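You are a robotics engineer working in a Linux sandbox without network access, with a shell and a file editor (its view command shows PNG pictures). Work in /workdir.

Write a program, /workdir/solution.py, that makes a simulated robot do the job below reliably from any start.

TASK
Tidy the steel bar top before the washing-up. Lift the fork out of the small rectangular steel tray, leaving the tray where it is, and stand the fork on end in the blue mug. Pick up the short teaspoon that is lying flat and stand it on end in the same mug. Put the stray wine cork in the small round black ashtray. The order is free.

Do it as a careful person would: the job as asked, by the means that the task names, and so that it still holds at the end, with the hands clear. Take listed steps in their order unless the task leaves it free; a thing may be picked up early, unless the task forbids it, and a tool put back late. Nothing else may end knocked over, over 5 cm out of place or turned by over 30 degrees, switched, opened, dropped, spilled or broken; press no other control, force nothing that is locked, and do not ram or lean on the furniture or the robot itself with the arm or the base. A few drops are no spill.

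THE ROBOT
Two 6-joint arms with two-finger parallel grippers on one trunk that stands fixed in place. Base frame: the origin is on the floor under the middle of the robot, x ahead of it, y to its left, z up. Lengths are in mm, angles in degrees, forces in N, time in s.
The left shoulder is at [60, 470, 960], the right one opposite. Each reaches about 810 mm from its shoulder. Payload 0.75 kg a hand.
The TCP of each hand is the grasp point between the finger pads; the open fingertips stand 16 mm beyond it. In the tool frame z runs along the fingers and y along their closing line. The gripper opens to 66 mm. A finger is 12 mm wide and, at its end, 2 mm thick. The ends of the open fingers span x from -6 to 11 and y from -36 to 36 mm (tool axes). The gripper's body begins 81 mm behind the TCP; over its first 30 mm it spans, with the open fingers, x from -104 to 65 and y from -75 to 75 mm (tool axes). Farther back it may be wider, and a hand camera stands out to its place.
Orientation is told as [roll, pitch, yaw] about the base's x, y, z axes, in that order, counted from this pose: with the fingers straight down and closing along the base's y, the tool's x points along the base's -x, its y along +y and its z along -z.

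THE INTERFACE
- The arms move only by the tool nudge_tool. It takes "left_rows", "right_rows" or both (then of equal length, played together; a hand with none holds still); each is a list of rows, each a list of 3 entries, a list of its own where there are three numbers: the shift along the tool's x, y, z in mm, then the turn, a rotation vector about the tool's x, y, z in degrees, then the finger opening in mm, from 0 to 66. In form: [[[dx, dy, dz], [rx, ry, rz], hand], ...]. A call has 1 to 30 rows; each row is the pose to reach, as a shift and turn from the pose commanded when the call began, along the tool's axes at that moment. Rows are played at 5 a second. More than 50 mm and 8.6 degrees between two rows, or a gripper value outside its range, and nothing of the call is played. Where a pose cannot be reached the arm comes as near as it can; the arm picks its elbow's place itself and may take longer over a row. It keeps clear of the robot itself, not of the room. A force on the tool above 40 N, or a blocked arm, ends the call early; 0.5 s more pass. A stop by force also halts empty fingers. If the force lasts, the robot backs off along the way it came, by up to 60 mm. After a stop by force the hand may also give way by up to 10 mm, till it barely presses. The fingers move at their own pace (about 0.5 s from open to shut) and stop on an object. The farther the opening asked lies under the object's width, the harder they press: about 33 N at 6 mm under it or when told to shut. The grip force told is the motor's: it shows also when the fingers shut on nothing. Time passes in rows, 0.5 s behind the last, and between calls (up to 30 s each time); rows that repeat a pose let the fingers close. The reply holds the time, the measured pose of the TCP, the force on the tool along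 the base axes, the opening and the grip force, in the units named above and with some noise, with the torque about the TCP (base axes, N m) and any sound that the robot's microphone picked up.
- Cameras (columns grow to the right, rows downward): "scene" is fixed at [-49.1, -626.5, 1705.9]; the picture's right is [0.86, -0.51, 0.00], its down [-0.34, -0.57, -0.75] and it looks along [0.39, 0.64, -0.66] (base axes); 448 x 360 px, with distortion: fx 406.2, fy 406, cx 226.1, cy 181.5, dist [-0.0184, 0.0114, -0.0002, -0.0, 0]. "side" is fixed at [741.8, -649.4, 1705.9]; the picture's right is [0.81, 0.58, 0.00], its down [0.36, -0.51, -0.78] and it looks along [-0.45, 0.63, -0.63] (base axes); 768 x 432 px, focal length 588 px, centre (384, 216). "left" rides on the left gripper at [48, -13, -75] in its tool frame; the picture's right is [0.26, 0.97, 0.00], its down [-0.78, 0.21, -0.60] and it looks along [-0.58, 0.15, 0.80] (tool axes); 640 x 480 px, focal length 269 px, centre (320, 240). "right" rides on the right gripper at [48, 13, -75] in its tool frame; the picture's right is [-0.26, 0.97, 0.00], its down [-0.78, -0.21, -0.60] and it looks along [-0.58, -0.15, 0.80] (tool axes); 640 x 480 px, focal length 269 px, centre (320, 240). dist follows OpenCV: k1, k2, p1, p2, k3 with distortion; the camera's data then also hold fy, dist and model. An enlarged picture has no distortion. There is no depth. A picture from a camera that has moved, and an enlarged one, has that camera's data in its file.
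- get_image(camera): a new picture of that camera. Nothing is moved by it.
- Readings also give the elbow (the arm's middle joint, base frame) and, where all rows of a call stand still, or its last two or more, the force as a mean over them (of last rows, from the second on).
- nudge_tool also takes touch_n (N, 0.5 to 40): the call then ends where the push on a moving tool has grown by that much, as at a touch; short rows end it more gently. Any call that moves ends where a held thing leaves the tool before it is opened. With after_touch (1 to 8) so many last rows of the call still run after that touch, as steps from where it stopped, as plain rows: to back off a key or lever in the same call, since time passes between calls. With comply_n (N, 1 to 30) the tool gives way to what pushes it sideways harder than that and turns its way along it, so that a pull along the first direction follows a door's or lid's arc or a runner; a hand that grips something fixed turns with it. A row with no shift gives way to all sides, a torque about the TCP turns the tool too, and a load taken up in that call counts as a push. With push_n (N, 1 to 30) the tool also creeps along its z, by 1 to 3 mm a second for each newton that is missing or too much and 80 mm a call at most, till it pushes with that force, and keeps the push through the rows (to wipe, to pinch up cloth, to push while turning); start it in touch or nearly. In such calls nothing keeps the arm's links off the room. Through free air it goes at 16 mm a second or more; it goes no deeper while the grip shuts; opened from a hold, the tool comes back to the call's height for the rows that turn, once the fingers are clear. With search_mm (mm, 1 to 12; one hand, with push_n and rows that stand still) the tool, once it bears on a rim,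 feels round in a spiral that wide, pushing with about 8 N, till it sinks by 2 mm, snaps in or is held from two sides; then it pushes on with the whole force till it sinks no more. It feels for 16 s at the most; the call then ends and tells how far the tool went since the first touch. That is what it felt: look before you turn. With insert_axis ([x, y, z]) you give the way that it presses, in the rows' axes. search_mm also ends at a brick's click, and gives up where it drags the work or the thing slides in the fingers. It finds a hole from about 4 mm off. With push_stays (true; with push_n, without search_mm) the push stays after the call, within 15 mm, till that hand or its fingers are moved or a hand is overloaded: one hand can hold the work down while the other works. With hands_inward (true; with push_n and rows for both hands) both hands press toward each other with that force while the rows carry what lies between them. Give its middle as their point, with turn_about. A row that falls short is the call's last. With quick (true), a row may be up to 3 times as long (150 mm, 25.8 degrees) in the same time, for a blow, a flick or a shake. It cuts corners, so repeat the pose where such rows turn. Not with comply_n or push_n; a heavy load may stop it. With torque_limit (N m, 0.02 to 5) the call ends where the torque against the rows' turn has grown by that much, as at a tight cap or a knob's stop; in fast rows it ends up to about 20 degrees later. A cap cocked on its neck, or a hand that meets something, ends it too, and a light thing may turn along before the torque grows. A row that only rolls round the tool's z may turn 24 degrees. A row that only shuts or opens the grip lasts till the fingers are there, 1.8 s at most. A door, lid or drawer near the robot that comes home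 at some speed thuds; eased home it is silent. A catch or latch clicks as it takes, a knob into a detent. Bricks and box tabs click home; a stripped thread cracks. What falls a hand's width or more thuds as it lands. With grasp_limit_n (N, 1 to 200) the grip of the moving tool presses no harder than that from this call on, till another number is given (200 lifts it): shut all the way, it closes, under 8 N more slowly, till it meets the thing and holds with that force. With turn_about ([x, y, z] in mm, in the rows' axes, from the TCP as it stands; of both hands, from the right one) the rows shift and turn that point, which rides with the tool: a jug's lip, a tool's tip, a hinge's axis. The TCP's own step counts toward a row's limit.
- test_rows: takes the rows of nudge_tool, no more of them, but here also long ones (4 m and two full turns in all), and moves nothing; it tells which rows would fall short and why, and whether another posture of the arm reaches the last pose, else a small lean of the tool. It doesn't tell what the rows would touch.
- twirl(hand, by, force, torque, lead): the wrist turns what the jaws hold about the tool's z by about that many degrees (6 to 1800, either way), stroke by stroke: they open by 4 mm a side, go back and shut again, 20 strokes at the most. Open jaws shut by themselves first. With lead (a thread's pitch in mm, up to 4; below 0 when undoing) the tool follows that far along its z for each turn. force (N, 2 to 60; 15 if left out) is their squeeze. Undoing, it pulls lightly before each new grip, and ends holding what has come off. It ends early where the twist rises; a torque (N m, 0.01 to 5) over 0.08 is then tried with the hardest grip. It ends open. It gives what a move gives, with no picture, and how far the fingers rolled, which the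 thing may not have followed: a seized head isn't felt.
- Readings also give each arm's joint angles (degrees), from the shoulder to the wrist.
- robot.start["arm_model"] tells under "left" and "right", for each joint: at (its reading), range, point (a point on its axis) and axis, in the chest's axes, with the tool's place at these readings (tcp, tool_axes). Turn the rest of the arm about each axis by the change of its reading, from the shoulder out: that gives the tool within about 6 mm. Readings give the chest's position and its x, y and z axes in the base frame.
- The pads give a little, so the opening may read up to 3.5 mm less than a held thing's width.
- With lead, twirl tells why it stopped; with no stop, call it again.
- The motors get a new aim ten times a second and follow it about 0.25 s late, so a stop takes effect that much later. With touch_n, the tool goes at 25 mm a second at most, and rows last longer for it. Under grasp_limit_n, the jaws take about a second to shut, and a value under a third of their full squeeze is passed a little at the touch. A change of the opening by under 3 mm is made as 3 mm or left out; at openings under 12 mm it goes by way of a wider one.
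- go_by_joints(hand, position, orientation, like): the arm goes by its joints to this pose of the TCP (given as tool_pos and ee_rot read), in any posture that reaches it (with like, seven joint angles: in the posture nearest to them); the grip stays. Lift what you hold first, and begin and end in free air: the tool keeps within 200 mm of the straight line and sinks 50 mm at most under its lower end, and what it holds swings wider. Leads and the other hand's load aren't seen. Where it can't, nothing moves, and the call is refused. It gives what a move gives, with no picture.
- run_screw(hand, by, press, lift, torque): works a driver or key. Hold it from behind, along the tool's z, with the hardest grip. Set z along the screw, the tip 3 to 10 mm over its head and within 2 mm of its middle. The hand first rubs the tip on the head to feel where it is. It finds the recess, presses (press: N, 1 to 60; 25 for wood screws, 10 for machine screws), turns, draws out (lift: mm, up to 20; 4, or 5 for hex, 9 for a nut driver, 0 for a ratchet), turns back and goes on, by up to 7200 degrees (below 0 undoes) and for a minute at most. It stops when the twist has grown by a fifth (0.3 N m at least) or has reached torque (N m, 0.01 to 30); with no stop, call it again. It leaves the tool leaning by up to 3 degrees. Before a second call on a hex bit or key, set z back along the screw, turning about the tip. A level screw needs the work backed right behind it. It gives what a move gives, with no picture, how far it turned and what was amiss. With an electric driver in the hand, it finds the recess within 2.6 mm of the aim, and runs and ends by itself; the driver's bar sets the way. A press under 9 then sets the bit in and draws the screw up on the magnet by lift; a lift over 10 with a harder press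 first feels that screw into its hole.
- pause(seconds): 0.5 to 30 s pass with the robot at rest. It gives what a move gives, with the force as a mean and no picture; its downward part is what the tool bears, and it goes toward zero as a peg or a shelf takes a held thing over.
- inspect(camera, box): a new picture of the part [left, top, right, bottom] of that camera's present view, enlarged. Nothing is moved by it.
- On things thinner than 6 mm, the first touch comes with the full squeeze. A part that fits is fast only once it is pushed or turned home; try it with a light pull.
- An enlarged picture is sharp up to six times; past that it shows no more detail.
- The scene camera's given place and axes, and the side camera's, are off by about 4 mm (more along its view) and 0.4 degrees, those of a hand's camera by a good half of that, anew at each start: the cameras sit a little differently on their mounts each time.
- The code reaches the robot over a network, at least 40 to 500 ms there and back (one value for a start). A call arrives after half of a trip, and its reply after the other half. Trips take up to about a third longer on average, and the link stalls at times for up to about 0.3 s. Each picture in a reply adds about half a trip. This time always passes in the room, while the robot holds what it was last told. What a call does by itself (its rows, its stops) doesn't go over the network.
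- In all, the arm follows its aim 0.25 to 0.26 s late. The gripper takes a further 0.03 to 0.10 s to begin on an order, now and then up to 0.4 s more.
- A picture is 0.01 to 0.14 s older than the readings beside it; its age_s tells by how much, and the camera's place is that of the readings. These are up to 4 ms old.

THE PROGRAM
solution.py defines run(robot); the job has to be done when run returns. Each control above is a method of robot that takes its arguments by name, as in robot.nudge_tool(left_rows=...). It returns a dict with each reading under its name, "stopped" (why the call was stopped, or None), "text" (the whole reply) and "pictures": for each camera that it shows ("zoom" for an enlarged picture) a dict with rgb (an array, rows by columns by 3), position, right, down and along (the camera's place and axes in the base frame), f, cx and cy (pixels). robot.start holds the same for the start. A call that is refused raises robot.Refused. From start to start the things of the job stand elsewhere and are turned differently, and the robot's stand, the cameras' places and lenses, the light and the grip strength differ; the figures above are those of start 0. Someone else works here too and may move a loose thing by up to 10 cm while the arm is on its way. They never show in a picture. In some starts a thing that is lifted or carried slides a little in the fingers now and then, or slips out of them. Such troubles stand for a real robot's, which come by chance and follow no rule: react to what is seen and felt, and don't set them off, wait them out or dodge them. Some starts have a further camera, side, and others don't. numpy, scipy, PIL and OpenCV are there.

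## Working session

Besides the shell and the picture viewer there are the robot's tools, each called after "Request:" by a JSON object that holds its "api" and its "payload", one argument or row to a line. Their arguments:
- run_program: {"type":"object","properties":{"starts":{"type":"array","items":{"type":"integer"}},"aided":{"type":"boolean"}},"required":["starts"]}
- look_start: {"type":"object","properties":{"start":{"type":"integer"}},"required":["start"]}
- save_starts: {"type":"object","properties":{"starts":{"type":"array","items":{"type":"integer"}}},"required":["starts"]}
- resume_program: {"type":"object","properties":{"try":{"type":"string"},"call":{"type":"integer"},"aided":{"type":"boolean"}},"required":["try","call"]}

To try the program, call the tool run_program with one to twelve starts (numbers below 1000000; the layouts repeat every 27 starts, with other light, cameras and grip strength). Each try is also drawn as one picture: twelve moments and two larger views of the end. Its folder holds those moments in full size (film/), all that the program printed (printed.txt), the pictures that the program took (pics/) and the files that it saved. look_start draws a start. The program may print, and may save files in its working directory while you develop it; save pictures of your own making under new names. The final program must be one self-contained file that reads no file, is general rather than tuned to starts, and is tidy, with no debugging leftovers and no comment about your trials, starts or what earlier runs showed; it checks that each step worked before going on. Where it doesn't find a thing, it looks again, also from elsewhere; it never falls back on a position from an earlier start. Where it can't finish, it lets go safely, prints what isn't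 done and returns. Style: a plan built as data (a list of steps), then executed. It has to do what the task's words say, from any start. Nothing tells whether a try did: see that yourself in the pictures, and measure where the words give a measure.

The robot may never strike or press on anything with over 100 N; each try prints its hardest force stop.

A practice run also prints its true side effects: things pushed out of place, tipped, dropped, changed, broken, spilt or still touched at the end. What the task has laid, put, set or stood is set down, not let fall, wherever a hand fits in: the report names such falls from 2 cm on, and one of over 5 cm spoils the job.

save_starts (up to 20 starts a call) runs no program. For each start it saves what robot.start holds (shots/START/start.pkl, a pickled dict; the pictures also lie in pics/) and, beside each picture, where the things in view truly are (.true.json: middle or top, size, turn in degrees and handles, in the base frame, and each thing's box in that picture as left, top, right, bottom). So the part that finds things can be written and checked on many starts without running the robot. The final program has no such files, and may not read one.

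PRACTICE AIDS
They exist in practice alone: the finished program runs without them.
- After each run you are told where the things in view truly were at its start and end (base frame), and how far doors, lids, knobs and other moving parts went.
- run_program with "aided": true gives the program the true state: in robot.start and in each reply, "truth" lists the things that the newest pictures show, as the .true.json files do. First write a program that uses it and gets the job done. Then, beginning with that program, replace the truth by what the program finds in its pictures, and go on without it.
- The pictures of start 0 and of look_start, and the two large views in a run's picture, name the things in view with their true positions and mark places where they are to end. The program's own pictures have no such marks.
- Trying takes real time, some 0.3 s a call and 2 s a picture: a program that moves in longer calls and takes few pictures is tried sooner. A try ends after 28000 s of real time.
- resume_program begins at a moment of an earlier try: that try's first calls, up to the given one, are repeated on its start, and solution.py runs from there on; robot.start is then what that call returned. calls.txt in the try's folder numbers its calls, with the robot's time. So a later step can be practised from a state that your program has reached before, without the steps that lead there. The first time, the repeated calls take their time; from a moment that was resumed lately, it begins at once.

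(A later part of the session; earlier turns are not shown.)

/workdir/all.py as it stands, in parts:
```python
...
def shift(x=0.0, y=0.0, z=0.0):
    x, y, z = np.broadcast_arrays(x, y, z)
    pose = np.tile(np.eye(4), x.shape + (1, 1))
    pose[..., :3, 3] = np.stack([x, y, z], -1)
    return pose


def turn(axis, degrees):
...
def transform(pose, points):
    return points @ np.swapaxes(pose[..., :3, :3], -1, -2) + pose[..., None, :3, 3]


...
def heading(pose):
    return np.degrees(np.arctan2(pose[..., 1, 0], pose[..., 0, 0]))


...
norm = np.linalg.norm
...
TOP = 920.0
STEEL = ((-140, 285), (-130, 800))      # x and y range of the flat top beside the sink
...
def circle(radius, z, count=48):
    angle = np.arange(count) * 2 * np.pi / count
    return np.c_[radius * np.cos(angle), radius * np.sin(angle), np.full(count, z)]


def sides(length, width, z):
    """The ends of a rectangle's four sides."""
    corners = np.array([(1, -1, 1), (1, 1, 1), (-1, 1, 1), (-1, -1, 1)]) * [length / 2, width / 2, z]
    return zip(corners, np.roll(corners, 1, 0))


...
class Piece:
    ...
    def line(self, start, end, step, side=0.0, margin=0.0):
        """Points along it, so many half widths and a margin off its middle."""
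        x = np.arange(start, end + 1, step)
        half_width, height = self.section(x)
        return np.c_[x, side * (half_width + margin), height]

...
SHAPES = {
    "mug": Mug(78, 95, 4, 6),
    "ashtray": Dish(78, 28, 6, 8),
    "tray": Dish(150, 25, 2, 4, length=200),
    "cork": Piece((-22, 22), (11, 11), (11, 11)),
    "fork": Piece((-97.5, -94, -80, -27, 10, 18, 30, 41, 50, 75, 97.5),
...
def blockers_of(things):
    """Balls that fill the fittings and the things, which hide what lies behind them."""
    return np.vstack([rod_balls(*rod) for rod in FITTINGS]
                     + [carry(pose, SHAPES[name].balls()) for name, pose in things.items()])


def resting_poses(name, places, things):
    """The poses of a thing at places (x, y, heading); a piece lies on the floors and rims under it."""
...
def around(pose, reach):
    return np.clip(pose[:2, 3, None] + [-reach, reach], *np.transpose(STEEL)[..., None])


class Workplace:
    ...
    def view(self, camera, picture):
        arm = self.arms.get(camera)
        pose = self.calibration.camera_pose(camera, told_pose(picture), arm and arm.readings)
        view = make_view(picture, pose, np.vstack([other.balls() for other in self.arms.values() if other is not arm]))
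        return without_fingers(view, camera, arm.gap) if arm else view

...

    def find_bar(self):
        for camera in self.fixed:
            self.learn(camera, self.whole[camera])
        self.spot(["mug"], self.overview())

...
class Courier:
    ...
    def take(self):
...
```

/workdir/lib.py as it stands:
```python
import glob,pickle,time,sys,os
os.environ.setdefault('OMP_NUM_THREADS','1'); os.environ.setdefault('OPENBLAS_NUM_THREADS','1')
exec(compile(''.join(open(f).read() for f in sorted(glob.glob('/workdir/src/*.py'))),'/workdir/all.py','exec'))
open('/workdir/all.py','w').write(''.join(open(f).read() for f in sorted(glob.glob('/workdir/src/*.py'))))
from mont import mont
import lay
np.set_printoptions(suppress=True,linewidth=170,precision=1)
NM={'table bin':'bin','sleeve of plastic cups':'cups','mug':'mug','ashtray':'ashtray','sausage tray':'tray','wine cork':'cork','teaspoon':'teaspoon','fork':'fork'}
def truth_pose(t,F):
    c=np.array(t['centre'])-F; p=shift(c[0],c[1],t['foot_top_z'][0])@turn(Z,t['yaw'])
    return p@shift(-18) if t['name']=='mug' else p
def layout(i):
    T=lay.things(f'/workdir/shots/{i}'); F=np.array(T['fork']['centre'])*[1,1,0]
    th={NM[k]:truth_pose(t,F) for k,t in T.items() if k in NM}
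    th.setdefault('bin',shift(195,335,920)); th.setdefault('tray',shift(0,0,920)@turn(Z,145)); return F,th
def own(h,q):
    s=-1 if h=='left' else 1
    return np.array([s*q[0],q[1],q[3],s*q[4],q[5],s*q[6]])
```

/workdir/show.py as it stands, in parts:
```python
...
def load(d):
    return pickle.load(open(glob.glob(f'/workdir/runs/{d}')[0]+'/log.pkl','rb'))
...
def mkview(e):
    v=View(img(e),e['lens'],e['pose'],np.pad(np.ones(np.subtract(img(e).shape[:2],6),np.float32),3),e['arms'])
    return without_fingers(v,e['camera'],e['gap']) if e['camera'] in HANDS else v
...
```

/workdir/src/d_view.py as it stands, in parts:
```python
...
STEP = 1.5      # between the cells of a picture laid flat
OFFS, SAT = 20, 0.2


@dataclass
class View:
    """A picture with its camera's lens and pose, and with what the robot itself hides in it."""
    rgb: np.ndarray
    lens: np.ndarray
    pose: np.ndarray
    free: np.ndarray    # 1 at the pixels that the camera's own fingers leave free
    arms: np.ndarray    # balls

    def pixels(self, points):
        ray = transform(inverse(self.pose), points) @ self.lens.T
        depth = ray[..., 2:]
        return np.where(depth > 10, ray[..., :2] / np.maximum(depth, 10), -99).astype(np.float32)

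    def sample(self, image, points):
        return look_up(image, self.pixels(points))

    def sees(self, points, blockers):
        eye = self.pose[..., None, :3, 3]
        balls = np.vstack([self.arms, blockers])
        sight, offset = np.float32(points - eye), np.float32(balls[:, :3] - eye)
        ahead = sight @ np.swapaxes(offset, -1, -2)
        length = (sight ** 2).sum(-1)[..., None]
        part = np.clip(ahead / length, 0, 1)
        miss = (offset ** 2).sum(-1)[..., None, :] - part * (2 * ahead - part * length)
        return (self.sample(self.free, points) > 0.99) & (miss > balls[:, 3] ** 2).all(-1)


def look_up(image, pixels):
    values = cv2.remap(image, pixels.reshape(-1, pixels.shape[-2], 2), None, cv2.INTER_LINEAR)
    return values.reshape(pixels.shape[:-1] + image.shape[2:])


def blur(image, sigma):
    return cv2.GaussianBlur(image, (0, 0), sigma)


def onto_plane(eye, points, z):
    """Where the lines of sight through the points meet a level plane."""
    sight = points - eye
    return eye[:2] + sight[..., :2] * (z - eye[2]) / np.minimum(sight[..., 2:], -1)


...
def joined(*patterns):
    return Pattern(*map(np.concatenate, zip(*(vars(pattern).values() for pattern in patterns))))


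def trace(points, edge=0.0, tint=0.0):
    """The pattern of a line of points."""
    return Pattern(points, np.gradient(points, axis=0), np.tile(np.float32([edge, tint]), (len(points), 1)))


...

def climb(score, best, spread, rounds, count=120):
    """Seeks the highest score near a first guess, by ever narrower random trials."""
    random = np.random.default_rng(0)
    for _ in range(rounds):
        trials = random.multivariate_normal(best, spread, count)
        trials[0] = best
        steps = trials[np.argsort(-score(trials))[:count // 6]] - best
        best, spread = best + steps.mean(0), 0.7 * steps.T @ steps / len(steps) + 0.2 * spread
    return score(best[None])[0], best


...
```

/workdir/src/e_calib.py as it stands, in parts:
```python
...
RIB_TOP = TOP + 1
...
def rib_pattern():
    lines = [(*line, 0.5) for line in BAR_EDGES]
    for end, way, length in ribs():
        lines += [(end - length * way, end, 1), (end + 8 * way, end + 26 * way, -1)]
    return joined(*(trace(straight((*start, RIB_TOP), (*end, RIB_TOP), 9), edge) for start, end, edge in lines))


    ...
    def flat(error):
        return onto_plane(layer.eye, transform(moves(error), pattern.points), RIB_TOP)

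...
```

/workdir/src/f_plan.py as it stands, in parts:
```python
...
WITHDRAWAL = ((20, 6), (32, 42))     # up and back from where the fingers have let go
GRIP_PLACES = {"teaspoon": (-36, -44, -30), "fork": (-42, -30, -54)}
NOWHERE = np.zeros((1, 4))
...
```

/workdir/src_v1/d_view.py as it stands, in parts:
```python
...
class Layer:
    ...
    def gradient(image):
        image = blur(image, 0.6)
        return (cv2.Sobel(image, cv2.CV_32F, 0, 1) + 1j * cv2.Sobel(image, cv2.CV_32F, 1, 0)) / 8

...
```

View /workdir/v/a.png

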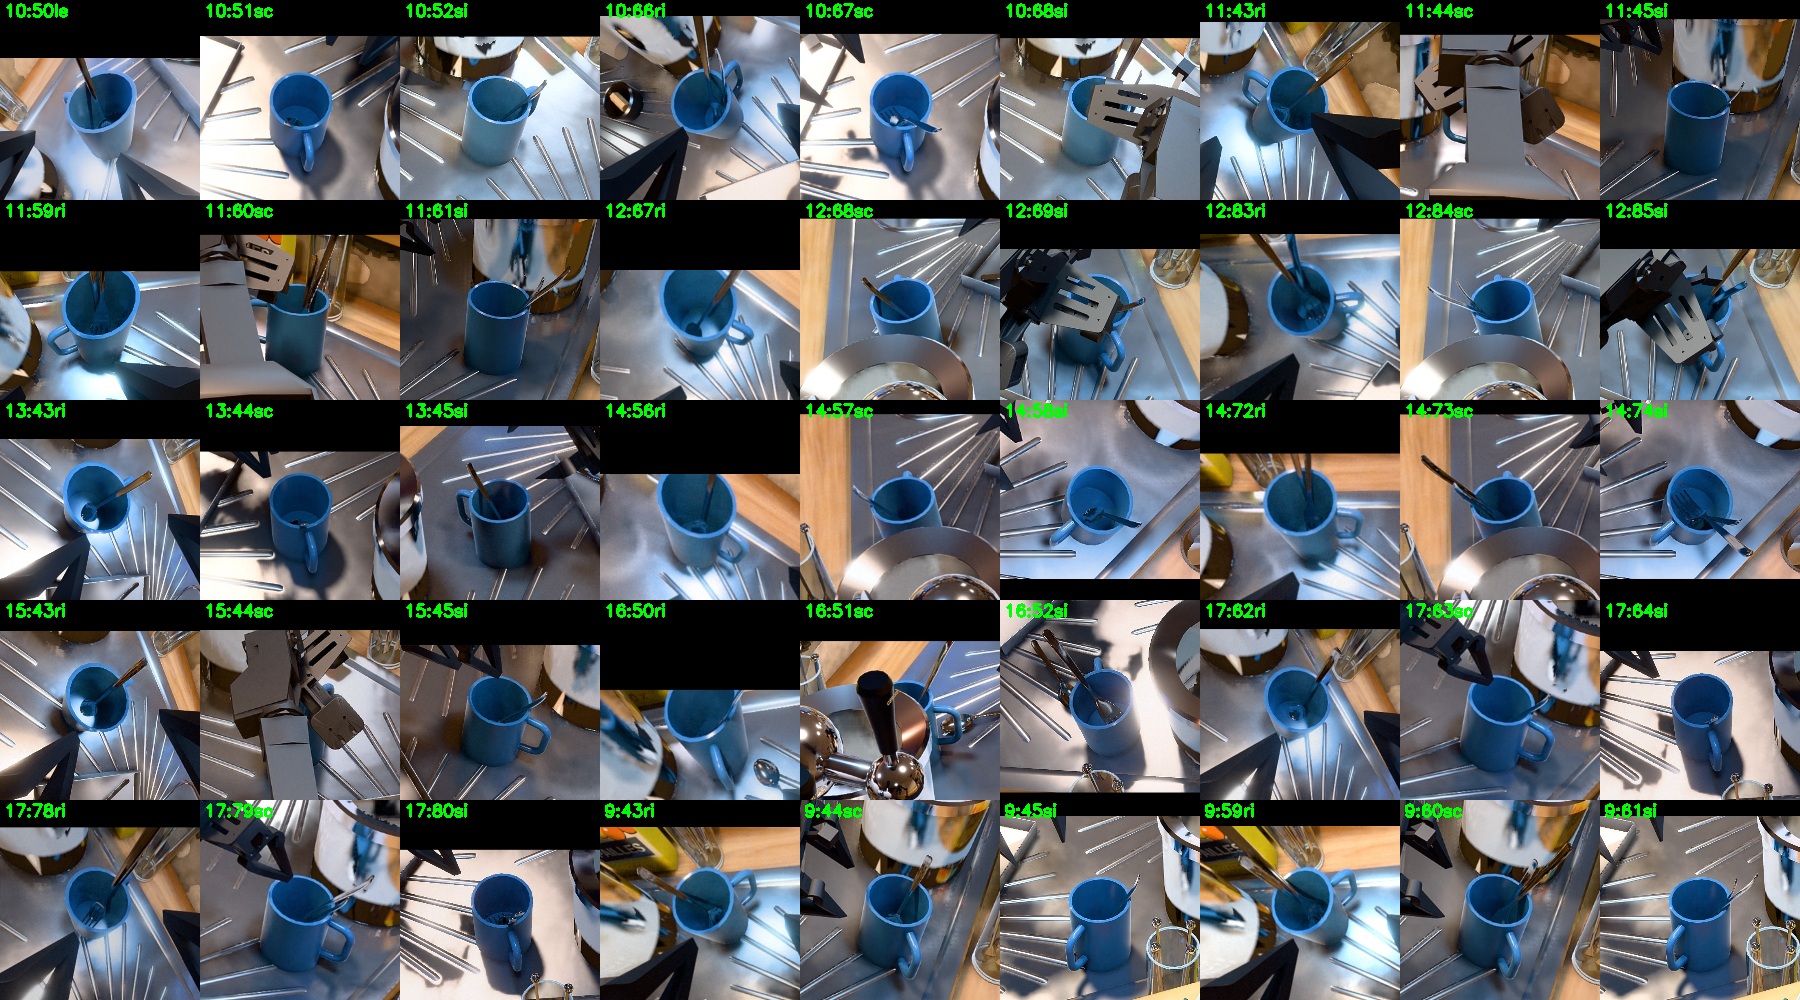

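```bash
cd /workdir && python - <<'EOF'
s=open('src/d_view.py').read()
i=s.index('@dataclass\nclass Pattern'); j=s.index('def climb')
s=s[:i]+'''@dataclass
class Pattern:
    """Points by which a thing is known, the way they run, and their weights for the cues edge, tint and busy."""
    points: np.ndarray
    along: np.ndarray
    weight: np.ndarray

    def __getitem__(self, which):
        return Pattern(self.points[which], self.along[which], self.weight[which])


def pattern_of(lines):
    """The pattern made of lines of points, each given with its weights."""
    parts = [(points, np.gradient(points, axis=0), np.tile(weight, (len(points), 1))) for points, weight in lines]
    return Pattern(*(np.float32(np.concatenate(part)) for part in zip(*parts)))


def straight(start, end, step):
    return np.linspace(start, end, max(2, round(norm(np.subtract(end, start)) / step)))


class Layer:
    """A view laid flat onto a level plane: a field of edge directions, of a tint and of how busy it is."""

    def __init__(self, view, area, z, blockers, tint=(0, 0, 0), surround=15):
        self.eye, self.corner, self.z = view.pose[:3, 3], np.min(area, 1), z
        x, y = (np.arange(low, high, STEP) for low, high in area)
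        points = np.stack(np.broadcast_arrays(x[:, None], y, z), -1)
        seen = view.sees(points[2::4, 2::4], blockers).astype(np.float32)
        seen = cv2.erode(cv2.resize(seen, (len(y), len(x))), np.ones((3, 3))) > 0.99
        steep = norm(points[..., :2] - self.eye[:2], axis=-1) < 2.2 * (self.eye[2] - z)
        self.seen = np.float32(seen & steep)
        pixels_per_step = STEP * view.lens[0, 0] / max(1.3 * (self.eye[2] - z), 100)
        colour = view.sample(blur(np.float32(view.rgb), max(0.6, pixels_per_step / 2)), points)
        grey = blur(np.log(colour.mean(-1) + 40), 0.6)
        slope = (cv2.Sobel(grey, cv2.CV_32F, 0, 1) + 1j * cv2.Sobel(grey, cv2.CV_32F, 1, 0)) / 8
        edges = -slope ** 2 / (abs(slope) * (abs(slope) + 0.03) + 1e-9)
        tinted = self.excess(np.log(colour + 20) @ np.float32(tint), surround)
        self.field = np.float32(np.dstack([self.excess(edges.real, 10), self.excess(edges.imag, 10),
                                           tinted / (abs(tinted) + 0.2), self.excess(abs(edges), surround)]))

    def excess(self, image, surround):
        """What an image has over its surroundings, where it is seen."""
        mean = blur(image * self.seen, surround / STEP) / (blur(self.seen, surround / STEP) + 1e-3)
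        return (image - mean) * self.seen

    def cells(self, points):
        return np.float32((onto_plane(self.eye, points, self.z) - self.corner)[..., ::-1] / STEP)

    def cues(self, field, pattern, poses):
        """The three cues at each point of a pattern, for each of its poses."""
        cells = self.cells(transform(poses, pattern.points))
        y, x = np.moveaxis(self.cells(transform(poses, pattern.points + pattern.along)) - cells, -1, 0)
        values = look_up(field, cells)
        values[..., 1] = (values[..., 0] * (x * x - y * y) + values[..., 1] * 2 * x * y) / (x * x + y * y + 1e-6)
        return values[..., 1:]

    def match(self, field, pattern, poses):
        return np.tensordot(self.cues(field, pattern, poses), pattern.weight)


'''+s[j:]
s=s.replace("OFFS, SAT = 20, 0.2\n","")
open('src/d_view.py','w').write(s)
s=open('src/e_calib.py').read()
s=s.replace("    return joined(*(trace(straight((*start, RIB_TOP), (*end, RIB_TOP), 9), edge) for start, end, edge in lines))","    return pattern_of((straight((*start, RIB_TOP), (*end, RIB_TOP), 9), (edge, 0, 0)) for start, end, edge in lines)")
open('src/e_calib.py','w').write(s)
EOF
cat > src/h_find.py <<'EOF'


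# ---------------------------------------------------------------------------- finding things

DARK, BROWN, WARM, BLUE = (-0.33, -0.33, -0.33), (0.3, -0.3, -0.9), (1, 0, -1), (-1, 0.3, 0.7)    # tints, by colour


def rings(*rows):
    """The lines of a round thing; each row is a radius, a height and the three weights."""
    return [(circle(radius, z), weight) for radius, z, *weight in rows]


def frames(step, *rows):
    """The lines of a rectangular thing; each row is a length, a width, a height and the three weights."""
    return [(straight(*side, step), weight) for length, width, z, *weight in rows for side in sides(length, width, z)]


def strips(name, *rows):
    """The lines along both sides of a piece; each row is from, to, half widths, margin and the three weights."""
    return [(SHAPES[name].line(start, end, 3, side * sign, margin), weight)
            for start, end, side, margin, *weight in rows for sign in (-1, 1)]


@dataclass
class Appearance:
    lines: list
    tint: tuple       # in which the thing differs from what lies round it
    surround: float   # and how far round it that reaches
    level: float      # the height of its plainest parts
    turns: range      # the headings that look different
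    enough: float     # the score from which a match is the thing


APPEARANCES = {
    "mug": Appearance(rings((39, 95, 1, 0, 0), (35, 95, .7, 0, 0), (37, 94, 0, 1, 0), (37, 50, 0, .5, 0), (36, 3, 0, 1, 0),
                            (22, 94, 0, .3, 0), (46, 95, 0, -.2, 0)), BLUE, 40, 95, range(1), 0.1),
    "ashtray": Appearance(rings((39, 27, 1, 0, 0), (32, 27, .6, 0, 0), (35.5, 27, 0, 1, 0), (36, 4, 0, .6, 0),
                                (50, 18, 0, -.5, 0), (20, 18, 0, 0, 0)), DARK, 25, 22, range(1), 0.1),
    "tray": Appearance(frames(8, (198, 148, 25, 1, 0, 0), (194, 144, 3, .5, 0, 0), (198, 148, 13, 0, 0, 0), (160, 110, 4, 0, 0, 0)), DARK, 15, 25, range(0, 180, 3), 0.1),
    "cork": Appearance(frames(4, (40, 8, 21, 0, 1, 0), (40, 19, 15, 0, 1, 0), (40, 19, 7, 0, 1, 0), (44, 22, 11, 1, 0, 0),
                              (58, 34, 11, 0, -1, 0)), WARM, 20, 11, range(0, 180, 15), 0.1),
    "fork": Appearance(strips("fork", (-94, 18, .3, 0, 0, 1, 0), (-94, 18, 1, 0, 1, 0, 0), (-94, 18, 1, 6, 0, -.7, 0),
                              (-114, -102, 1, 1, 0, -1, 0), (21, 48, .4, 0, 0, 1, 0), (18, 50, 1, 0, 1, 0, 0),
                              (18, 50, 1, 6, 0, -.7, 0), (51, 54, .4, 0, -1, 0, 0), (57, 95, .35, 0, 0, 0, .5),
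                              (54, 95, .95, 0, 1, 0, 0), (54, 95, 1, 7, 0, 0, -.5), (104, 113, .5, 0, 0, 0, -.5)),
                       DARK, 12, 9, range(0, 360, 3), 0.1),
    "teaspoon": Appearance(strips("teaspoon", (-67, 22, .3, 0, 0, 1, 0), (-67, 22, 1, 0, 1, 0, 0), (-67, 22, 1, 6, 0, -.7, 0),
                                  (-87, -75, 1, 1, 0, -1, 0), (33, 63, .25, 0, 0, 0, 1), (27, 67, .75, 0, 0, 1, 1),
                                  (25, 70, 1, 0, 1, 0, 0), (25, 70, 1, 7, 0, -.7, -.5), (77, 86, 1, 4, 0, 0, -.5)),
                           BROWN, 12, 8, range(0, 360, 4), 0.1),
}


class Evidence:
    """What some views show of one appearance within an area."""

    def __init__(self, appearance, views, area, things):
        self.appearance, self.area, self.pattern = appearance, area, pattern_of(appearance.lines)
        reach = norm(self.pattern.points[:, :2], axis=1).max() + 20 + np.ptp(self.pattern.points[:, 2])
        self.layers = [Layer(view, np.add(area, [-reach, reach]), TOP + appearance.level, blockers_of(things),
                             appearance.tint, appearance.surround) for view in views]
        self.fields = [blur(layer.field, 0.8) for layer in self.layers]

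    def total(self, poses):
        fits = sum(layer.match(field, self.pattern, poses) for layer, field in zip(self.layers, self.fields))
        return fits / abs(self.pattern.weight).sum()

    def seen(self, pose):
        """In how many views the pattern is seen."""
        points, weights = transform(pose, self.pattern.points)[None], abs(self.pattern.weight).sum(1)
        return sum(look_up(layer.seen, layer.cells(points))[0] @ weights for layer in self.layers) / weights.sum()

    def rough_places(self, count):
        """The places (x, y, heading) where the pattern fits all the layers together best."""
        pattern = self.pattern[abs(self.pattern.points[:, 2] - self.appearance.level) < 13]
        field = sum(blur(layer.field, 1.3)[::2, ::2] for layer in self.layers)
        field /= np.sqrt(1 + blur(sum(layer.seen[::2, ::2] for layer in self.layers), 5))[..., None]
        spectrum, scores = rfft2(field, axes=(0, 1)), []
        for angle in self.appearance.turns:
            cells = np.round(transform(turn(Z, angle), pattern.points)[:, :2] / (2 * STEP)).astype(int)
            double = 2 * (np.arctan2(pattern.along[:, 1], pattern.along[:, 0]) + np.radians(angle))
            kernel, edge = np.zeros_like(field), pattern.weight[:, 0]
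            np.add.at(kernel, tuple(cells.T), np.c_[edge * np.cos(double), edge * np.sin(double), pattern.weight[:, 1:]])
            scores.append(irfft2((spectrum * rfft2(kernel, axes=(0, 1)).conj()).sum(-1), field.shape[:2]))
        places = self.layers[0].corner + 2 * STEP * np.moveaxis(np.indices(field.shape[:2]), 0, -1)
        within = ((places > np.min(self.area, 1)) & (places < np.max(self.area, 1))).all(-1)
        best, angles = np.max(scores, 0) * within, np.take(self.appearance.turns, np.argmax(scores, 0))
        peaks = np.flatnonzero(within & (best == cv2.dilate(best, np.ones((7, 7)))))
        peaks = peaks[np.argsort(-best.flat[peaks])[:count]]
        return np.c_[places.reshape(-1, 2)[peaks], angles.flat[peaks]]


def candidates(name, views, area, things):
    evidence, found = Evidence(APPEARANCES[name], views, area, things), []
    for place in evidence.rough_places(5):
        total, place = climb(lambda places: evidence.total(resting_poses(name, places, things)), place, 9 * np.eye(3), 8, 60)
        pose = resting_poses(name, place[None], things)[0]
        seen = evidence.seen(pose)
        found.append((total / (seen + 0.25), seen, pose))
    return sorted(found, key=lambda match: -match[0] * np.sqrt(match[1]))


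def detect(name, views, area, things):
    """The pose of a thing whose middle lies in an area, or None if the views do not show it there."""
    found = candidates(name, views, area, things)
    return found[0][2] if found and found[0][0] > APPEARANCES[name].enough else None
EOF
cat > data.py <<'EOF'
from show import *
from multiprocessing import Pool
cv2.setNumThreads(1)
def err(name,p,t):
    per={'cork':180,'tray':180,'fork':360,'teaspoon':360}.get(name); a=abs((heading(p)-heading(t)+per/2)%per-per/2) if per else 0
    return norm((p-t)[:2,3]),a
def tposes(truth,F):
    out={}
    for k in SHAPES:
        if k in truth:
            t=truth[k]
            if t['centre'][2]>(975 if k=='mug' else 950): continue
            c=np.array(t['centre'])-F; p=resting_poses(k,np.array([[c[0],c[1],t['yaw']]]),out)[0]
            out[k]=p@shift(-18) if k=='mug' else p
    return out
def cases(d,name):
    """(label, view ids, area, others, true pose or None)"""
    L=load(d); F=L['F']-[2,1.3,0]; V=L['views']; out=[]; sets=[]
    if d<'009':
        sets.append(('survey',[e['n'] for e in V if e['phase']=='survey' and e['call']>0],None))
        for e in V:
            if e['phase'].startswith('pick') and not e['load']: sets.append(('hand',[e['n']],e['phase'].split()[1]))
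    else:
        seen=set()
        for x in L['detects']:
            key=tuple(x['views'])
            if key in seen or x['phase']=='find_bar': continue
            seen.add(key); sets.append((x['phase'].split()[0],list(key),None if x['phase']=='survey' else x['name']))
    for kind,ids,target in sets:
        T=tposes(V[ids[-1]]['truth'],F)
        if any(V[i]['load'] and V[i]['load'][0]==name for i in ids) or kind=='lower': continue
        if target is None: area=np.array(STEEL)
        elif target in T and (target==name or (name=='tray' and target=='fork') or (isinstance(SHAPES[name],Piece) and kind=='confirm')): area=around(T[target],110)
        else: continue
        if name not in T and (name not in V[ids[-1]]['truth']): continue
        order=list(SHAPES); oth={k:p for k,p in T.items() if k!=name and (target or order.index(k)<order.index(name))}
        t=T.get(name)
        if t is not None and not((t[:2,3]>area[:,0]-1)&(t[:2,3]<area[:,1]+1)).all(): t=None
        ids2=[i for i in ids if V[i]['camera']!='side']
        out.append((f'{d[4:]} {kind} {ids[0]}',ids2,area,oth,t))
        if ids2!=ids and kind=='survey': out.append((f'{d[4:]} {kind}+ {ids[0]}',ids,area,oth,t))
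    return L,out
def runs(pats): return [d[5:] for p in pats.split(',') for d in sorted(glob.glob('runs/'+p))]
EOF
cat > tune.py <<'EOF'
from data import *
from scipy.optimize import minimize
name=sys.argv[1]; A=APPEARANCES[name]; per={'rings':1,'frames':4,'strips':2}[{'mug':'rings','ashtray':'rings','tray':'frames','cork':'frames'}.get(name,'strips')]
G=len(A.lines)//per; grp=np.concatenate([np.full(len(l[0]),i//per) for i,l in enumerate(A.lines)]); M=np.eye(G)[grp]
def setw(w): A.lines=[(l[0],w[i//per]) for i,l in enumerate(A.lines)]
def feats(E,poses):
    c=sum(l.cues(f,E.pattern,poses) for l,f in zip(E.layers,E.fields)); s=np.array([E.seen(p) for p in poses])
    return np.einsum('pnc,ng->pgc',c,M).reshape(len(poses),-1)/len(grp),s
def one(a):
    d,w=a; setw(w); L,cs=cases(d,name); out=[]; rng=np.random.default_rng(0)
    for lab,ids,area,oth,t in cs:
        E=Evidence(A,[mkview(L['views'][i]) for i in ids],area,oth); sc=lambda pl:E.total(resting_poses(name,pl,oth))
        pl=np.array([climb(sc,p,9*np.eye(3),6,40)[1] for p in E.rough_places(6)]).reshape(-1,3)
        if not len(pl): continue
        P=resting_poses(name,pl,oth); f,s=feats(E,P); z=E.total(P)/(s+.25)**POW
        er=np.array([err(name,p,t) if t is not None else (99,99) for p in P]); bad=(er[:,0]>14)|(er[:,1]>20)
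        r=dict(lab=lab,neg=(f[bad],s[bad]),best=(z.max(),s[z.argmax()],*er[z.argmax()]),other=z[bad].max(initial=0),t=t is not None)
        if t is not None:
            p0=np.r_[t[:2,3],heading(t)]; p=climb(lambda pl:sc(pl)-((pl-p0)**2).sum(1)*.0012*max(1,E.seen(t)),p0,4*np.eye(3),5,40)[1]
            P=resting_poses(name,p[None],oth); r['pos']=feats(E,P); r['true']=(E.total(P)[0]/(r['pos'][1][0]+.25)**POW,r['pos'][1][0])
            off=rng.normal(size=(12,3)); off*=9/norm(off,axis=1)[:,None]; off[:,2]*=len(A.turns)>1
            ax=np.r_[t[:2,0],0]; off[:4]=np.outer([-11,-7,7,11],ax); off=off[norm(off,axis=1)>5]
            r['near']=feats(E,resting_poses(name,p0+off,oth))
        out.append(r)
    return out
POW=.7
w=np.array([l[1] for l in A.lines[::per]],float); negs=[]
for it in range(int(sys.argv[3])+1):
    with Pool(2) as P: R=sum(P.map(one,[(d,w) for d in runs(sys.argv[2])]),[])
    pos=[r for r in R if r['t'] and r['true'][1]>.45]; tz=np.array([r['true'][0] for r in pos]); oz=np.array([r['other'] for r in R]); e=np.array([r['best'][2:] for r in pos])
    print(f'n {len(pos)}/{len(R)} true',np.percentile(tz,[0,5,25,50]).round(3).tolist(),'other',np.percentile(oz,[50,75,95,100]).round(3).tolist(),'wrong',(e[:,0]>14).sum(),'err',np.percentile(e[:,0],[50,90]),np.percentile(e[:,1],[50,90]))
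    if it==int(sys.argv[3]): break
    nz=lambda fs:fs[0]/(fs[1][:,None]+.25)**POW
    negs+=[nz(r['neg']) for r in R]; Xp=np.vstack([nz(r['pos']) for r in pos]); Xn=np.vstack(negs); Xd=np.vstack([nz(r['pos'])-nz(r['near']) for r in pos])
    size=np.repeat(M.sum(0),3)/len(grp); lam=float(sys.argv[4]) if len(sys.argv)>4 else 3e-4
    def loss(v):
        u,b=v[:-1],v[-1]; sp=lambda x:np.logaddexp(0,x)
        return sp(b-Xp@u).mean()+sp(Xn@u-b).sum()/len(R)/(it+1)+.5*sp(-Xd@u).mean()+lam*(size*u*u).sum()
    v=minimize(loss,np.r_[w.ravel()*20,5],method='L-BFGS-B').x; w=v[:-1].reshape(-1,3); w=np.round(w/abs(w).max(),1)+0.
    print(w.tolist())
for r in sorted(pos,key=lambda r:r['true'][0])[:5]: print('low',r['lab'],np.round(r['true'],2).tolist(),round(r['other'],2),np.round(r['best'],2).tolist())
for r in sorted(R,key=lambda r:-r['other'])[:5]: print('high',r['lab'],round(r['other'],2),np.round(r.get('true',0),2).tolist())
EOF
time python tune.py teaspoon '00[689]*' 2
```

```text
n 94/116 true [0.137, 0.153, 0.225, 0.284] other [0.184, 0.214, 0.262, 0.299] wrong 2 err [2.1 5.1] [0.7 2.1]
[[0.1, 0.3, 0.1], [0.5, 0.1, 0.2], [-0.1, 0.1, 0.0], [-0.8, -0.5, -1.0], [0.0, 0.0, 0.1], [0.1, 0.5, 0.1], [0.6, 0.2, 0.3], [0.1, -0.1, 0.0], [-0.2, -0.5, -0.2]]
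n 94/116 true [0.109, 0.132, 0.184, 0.224] other [0.136, 0.157, 0.202, 0.252] wrong 2 err [2.1 4.8] [0.7 1.7]
[[0.1, 0.5, 0.1], [0.7, 0.1, 0.2], [-0.2, 0.0, 0.0], [-0.6, -0.6, -1.0], [0.1, 0.2, 0.2], [0.1, 0.6, 0.2], [0.6, 0.2, 0.4], [0.2, -0.2, -0.1], [-0.3, -0.4, -0.1]]
n 94/116 true [0.114, 0.148, 0.202, 0.24] other [0.145, 0.169, 0.207, 0.236] wrong 1 err [2.2 4.8] [0.7 1.7]
low start8 hand 17 [0.10999999940395355, 0.550000011920929] 0.19 [0.19, 0.75, 23.53, 179.44]
low start14 approach 46 [0.12999999523162842, 1.0499999523162842] 0.12 [0.12, 1.27, 11.79, 9.65]
low start6 hand 17 [0.12999999523162842, 0.5899999737739563] 0.11 [0.15, 0.57, 4.02, 5.84]
low start0 hand 17 [0.14000000059604645, 0.5699999928474426] 0.12 [0.14, 0.58, 3.09, 1.47]
low start3 hand 17 [0.14000000059604645, 0.5699999928474426] 0.12 [0.15, 0.6, 6.73, 1.11]
high start15 survey+ 6 0.24 [0.3700000047683716, 5.860000133514404]
high start2 survey 1 0.21 [0.30000001192092896, 3.6700000762939453]
high start3 survey+ 1 0.21 [0.30000001192092896, 5.460000038146973]
high start9 survey 6 0.21 [0.3199999928474426, 3.859999895095825]
high start13 survey+ 6 0.21 [0.3400000035762787, 5.449999809265137]
real	1m49.750s
user	3m10.260s
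sys	0m8.099s
```

```bash
cd /workdir && ls && wc -l src/*.py && cat build.sh && cat src/a_head.py src/b_bar.py
```

```text
__pycache__
all.py
ba.py
ba2.pkl
ba2.py
ba3.py
build.sh
data.py
dev.py
exp1.py
exp2.py
fans.pkl
fing.py
fits.pkl
geo.py
kin.py
lay.py
lib.py
loc.py
map1.npy
map1.py
map2.py
marks.pkl
mont.py
p1.py
p2.py
p3.py
pics
runs
setfans.py
shots
show.py
solution.py
src
src_v1
start0
sv.py
t1.py
t10.py
t11.py
t12.py
t13.py
t14.py
t15.py
t16.py
t17.py
t18.py
t2.py
t3.py
t4.py
t5.py
t6.py
t7.py
t8.py
t9.py
trk.pkl
tune.py
v
   80 src/a_head.py
  165 src/b_bar.py
   75 src/c_kin.py
  150 src/d_view.py
  153 src/e_calib.py
  157 src/f_plan.py
  104 src/g_arm.py
  106 src/h_find.py
  326 src/i_job.py
 1316 total
#!/bin/bash
# build.sh final | cheat | log
cd /workdir; cat src/*.py > solution.py
if [ "$1" != final ]; then [ "$1" = cheat ] && echo "CHEAT=True" >> solution.py || echo "CHEAT=False" >> solution.py; cat dev.py >> solution.py; fi
python -m py_compile solution.py
"""Tidy the bar top: the cork into the ashtray, the teaspoon and the fork on end into the mug.

All places are in the bar's frame: mm, with the base frame's axes and heights. Where the bar
stands, and how each arm differs from its readings, is measured from the ribs in the steel top.
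Poses are 4 x 4 matrices, and most functions take whole stacks of them.
"""
from dataclasses import dataclass, replace
from itertools import groupby, product
from typing import Callable

import cv2
import numpy as np
from scipy.fft import irfft2, rfft2
from scipy.ndimage import correlate1d, gaussian_filter1d
from scipy.optimize import least_squares
from scipy.spatial.distance import cdist
from scipy.spatial.transform import Rotation

HANDS = ("left", "right")
X, Y, Z = range(3)


class Setback(Exception):
    """A step did not work out and may be tried again."""


# ---------------------------------------------------------------------------- poses

def shift(x=0.0, y=0.0, z=0.0):
    x, y, z = np.broadcast_arrays(x, y, z)
    pose = np.tile(np.eye(4), x.shape + (1, 1))
    pose[..., :3, 3] = np.stack([x, y, z], -1)
    return pose


def turn(axis, degrees):
    angle = np.radians(degrees)
    i, j = (axis + 1) % 3, (axis + 2) % 3
    pose = np.tile(np.eye(4), np.shape(angle) + (1, 1))
    pose[..., i, i] = pose[..., j, j] = np.cos(angle)
    pose[..., j, i] = np.sin(angle)
    pose[..., i, j] = -np.sin(angle)
    return pose


def twist(vector):
    """The pose that turns by a rotation vector (first three, degrees) and shifts by the rest."""
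    vector = np.asarray(vector, float)
    pose = shift(*np.moveaxis(vector[..., 3:], -1, 0))
    pose[..., :3, :3] = Rotation.from_rotvec(vector[..., :3], degrees=True).as_matrix()
    return pose


def untwist(pose):
    return np.concatenate([Rotation.from_matrix(pose[..., :3, :3]).as_rotvec(degrees=True),
                           pose[..., :3, 3]], -1)


def transform(pose, points):
    return points @ np.swapaxes(pose[..., :3, :3], -1, -2) + pose[..., None, :3, 3]


def carry(pose, balls):
    """Moves balls (x, y, z, radius) by a pose."""
    centres = transform(pose, balls[:, :3])
    return np.concatenate([centres, np.broadcast_to(balls[:, 3:], centres.shape[:-1] + (1,))], -1)


def heading(pose):
    return np.degrees(np.arctan2(pose[..., 1, 0], pose[..., 0, 0]))


def grid(*values):
    """Every combination of the values, as one array for each argument."""
    return np.array(list(product(*values)), float).T


inverse = np.linalg.inv
norm = np.linalg.norm


# ---------------------------------------------------------------------------- the bar

TOP = 920.0
STEEL = ((-140, 285), (-130, 800))      # x and y range of the flat top beside the sink
# Each fan of ribs: its centre, the radius where the ribs begin, and their outer ends.
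RIB_FANS = (
    ((-127.9, 708.3), 100, (
        (-68.2, 187.2), (-23.0, 181.4), (28.9, 180.8), (78.7, 184.0), (79.7, 264.9),
        (76.2, 331.2), (78.8, 393.6), (76.4, 450.3), (84.2, 527.5), (79.7, 593.9),
        (77.0, 661.3), (81.0, 728.7), (77.9, 803.7), (73.9, 905.0), (41.2, 941.8))),
    ((59.3, -146.5), 82, (
        (248.8, -87.2), (249.8, -36.4), (248.3, 18.9), (249.1, 74.7), (242.8, 128.6),
        (202.5, 135.6), (158.8, 146.7), (109.5, 142.2), (59.5, 129.1), (9.4, 129.0),
        (-90.7, 124.4), (-137.9, 117.5), (-137.4, 57.1), (-136.5, 5.5), (-138.4, -46.1),
        (-140.4, -114.1))),
)
BAR_EDGES = (((-168, -500), (-168, 1000)), ((286, -500), (286, 250)), ((-100, -134), (200, -134)))
# The bar's equipment, as rods (end, end, radius): beer tower, sink tap, cups, bin and beer taps.
FITTINGS = [((155, 455, 1196), (155, 1100, 1196), 50), ((155, 670, TOP), (155, 670, 1196), 50),
            ((267, -364, TOP), (267, -364, 1020), 60), ((267, -364, 1050), (120, -345, 1040), 35),
            ((105, 480, TOP), (105, 480, 1110), 35), ((195, 335, TOP), (195, 335, 1060), 87)]
for tap in (455, 565, 765):
    FITTINGS += [((50, tap, 1196), (225, tap, 1196), 27), ((50, tap, 1196), (50, tap, 1310), 18),
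                 ((46, tap, 1196), (42, tap, 1110), 10)]
BACK_ZONES = ((300, -2000, 1110), (165, 440, 1170))    # kept out of: beyond this x and y, under this z


# ---------------------------------------------------------------------------- the things

def box_distance(*excess):
    """The signed distance from a box, given how far a point lies beyond its faces along each axis."""
    return np.sqrt(sum(np.maximum(e, 0) ** 2 for e in excess)) + np.minimum(np.maximum.reduce(excess), 0)


def rod_distance(points, start, end, radius):
    axis = np.subtract(end, start, dtype=np.float32)
    offset = points - np.float32(start)
    offset -= np.clip(offset @ axis / (axis @ axis), 0, 1)[..., None] * axis
    return np.sqrt(np.einsum("...i,...i", offset, offset)) - radius


def rod_balls(start, end, radius):
    count = 2 + int(norm(np.subtract(end, start)) / radius / 1.2)
    return np.linspace((*start, radius), (*end, radius), count)


def circle(radius, z, count=48):
    angle = np.arange(count) * 2 * np.pi / count
    return np.c_[radius * np.cos(angle), radius * np.sin(angle), np.full(count, z)]


def sides(length, width, z):
    """The ends of a rectangle's four sides."""
    corners = np.array([(1, -1, 1), (1, 1, 1), (-1, 1, 1), (-1, -1, 1)]) * [length / 2, width / 2, z]
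    return zip(corners, np.roll(corners, 1, 0))


@dataclass
class Dish:
    """An open thing with an upright wall; it is round unless it has a length."""
    width: float
    height: float
    wall: float
    floor: float
    length: float = None

    def inset(self, points):
        x, y = points[..., 0], points[..., 1]
        if self.length:
            return np.minimum(self.length / 2 - abs(x), self.width / 2 - abs(y))
        return self.width / 2 - np.hypot(x, y)

    def distance(self, points):
        return box_distance(abs(self.inset(points) - self.wall / 2) - self.wall / 2, points[..., 2] - self.height)

    def support(self, points):
        """The height at which it bears something laid over the points."""
        inset = self.inset(points)
        return np.select([inset > self.wall + 1, inset > -1], [self.floor, self.height])

    def balls(self):
        if self.length:
            return np.vstack([rod_balls(*side, 13) for side in sides(self.length, self.width, 15)])
        return np.c_[circle((self.width - self.wall) / 2, self.height - 9, 20), np.full(20, 9)]


class Mug(Dish):
    HANDLE = (((45, 0, 75), (68, 0, 72), 9), ((68, 0, 72), (66, 0, 30), 9), ((66, 0, 30), (45, 0, 22), 9))

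    def distance(self, points):
        return np.minimum.reduce([super().distance(points)] + [rod_distance(points, *rod) for rod in self.HANDLE])

    def balls(self):
        return np.vstack([rod_balls(*rod) for rod in (((0, 0, 16), (0, 0, 78), 43), *self.HANDLE)])


@dataclass
class Piece:
    """A long thing as it lies: at each place along x, its half width and its middle's height."""
    along: tuple
    half_width: tuple
    height: tuple

    def section(self, x):
        return np.interp(x, self.along, self.half_width), np.interp(x, self.along, self.height)

    def line(self, start, end, step, side=0.0, margin=0.0):
        """Points along it, so many half widths and a margin off its middle."""
        x = np.arange(start, end + 1, step)
        half_width, height = self.section(x)
        return np.c_[x, side * (half_width + margin), height]

    def distance(self, points):
        half_width, height = self.section(points[..., 0])
        return box_distance(abs(points[..., 0]) - self.along[-1], abs(points[..., 1]) - half_width,
                            points[..., 2] - height - np.minimum(half_width, height))

    def balls(self):
        middle = self.line(self.along[0] + 6, self.along[-1] - 4, 8)
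        return np.c_[middle, self.section(middle[:, 0])[0] + 3]


SHAPES = {
    "mug": Mug(78, 95, 4, 6),
    "ashtray": Dish(78, 28, 6, 8),
    "tray": Dish(150, 25, 2, 4, length=200),
    "cork": Piece((-22, 22), (11, 11), (11, 11)),
    "fork": Piece((-97.5, -94, -80, -27, 10, 18, 30, 41, 50, 75, 97.5),
                  (1.5, 5, 5.4, 4, 2.5, 3.2, 8.5, 11.5, 12, 11.5, 10.5),
                  (2, 2, 3, 7, 11, 11, 7, 3, 2, 8, 20)),
    "teaspoon": Piece((-70, -68, -63, -20, 15, 24, 27, 33, 41, 48, 57, 64, 68, 70),
                      (1, 3.2, 4.3, 3.6, 2.2, 2.5, 6.5, 11.3, 13.8, 14.3, 12.5, 9, 5.2, 1),
                      (2, 2, 2.5, 7, 11, 12, 12, 11, 10, 10, 10, 10, 10, 10)),
}


def room_distance(points, things):
    """The distance of points from everything but the bar's top."""
    gaps = [rod_distance(points, *rod) for rod in FITTINGS]
    gaps += [box_distance(x - points[..., 0], y - points[..., 1], points[..., 2] - z) for x, y, z in BACK_ZONES]
    gaps += [SHAPES[name].distance(transform(np.float32(inverse(pose)), points)) for name, pose in things.items()]
    return np.minimum.reduce(gaps)


def blockers_of(things):
    """Balls that fill the fittings and the things, which hide what lies behind them."""
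    return np.vstack([rod_balls(*rod) for rod in FITTINGS]
                     + [carry(pose, SHAPES[name].balls()) for name, pose in things.items()])


def resting_poses(name, places, things):
    """The poses of a thing at places (x, y, heading); a piece lies on the floors and rims under it."""
    poses = shift(places[:, 0], places[:, 1], TOP) @ turn(Z, places[:, 2])
    shape = SHAPES[name]
    if not isinstance(shape, Piece):
        return poses
    middle = shape.line(shape.along[0] + 2, shape.along[-1] - 2, 3)
    points, needed = transform(poses, middle), np.zeros((len(poses), len(middle)))
    for dish in {"tray", "ashtray"} & set(things):
        support = SHAPES[dish].support(transform(inverse(things[dish]), points))
        needed = np.maximum(needed, support - middle[:, 2] + middle[:, 2].min())
    pitches = np.array(sorted(range(-24, 25, 2), key=abs))
    lifts = (needed[:, None] + np.sin(np.radians(pitches))[:, None] * middle[:, 0]).max(2)
    return poses @ shift(z=lifts.min(1)) @ turn(Y, pitches[lifts.argmin(1)])
```

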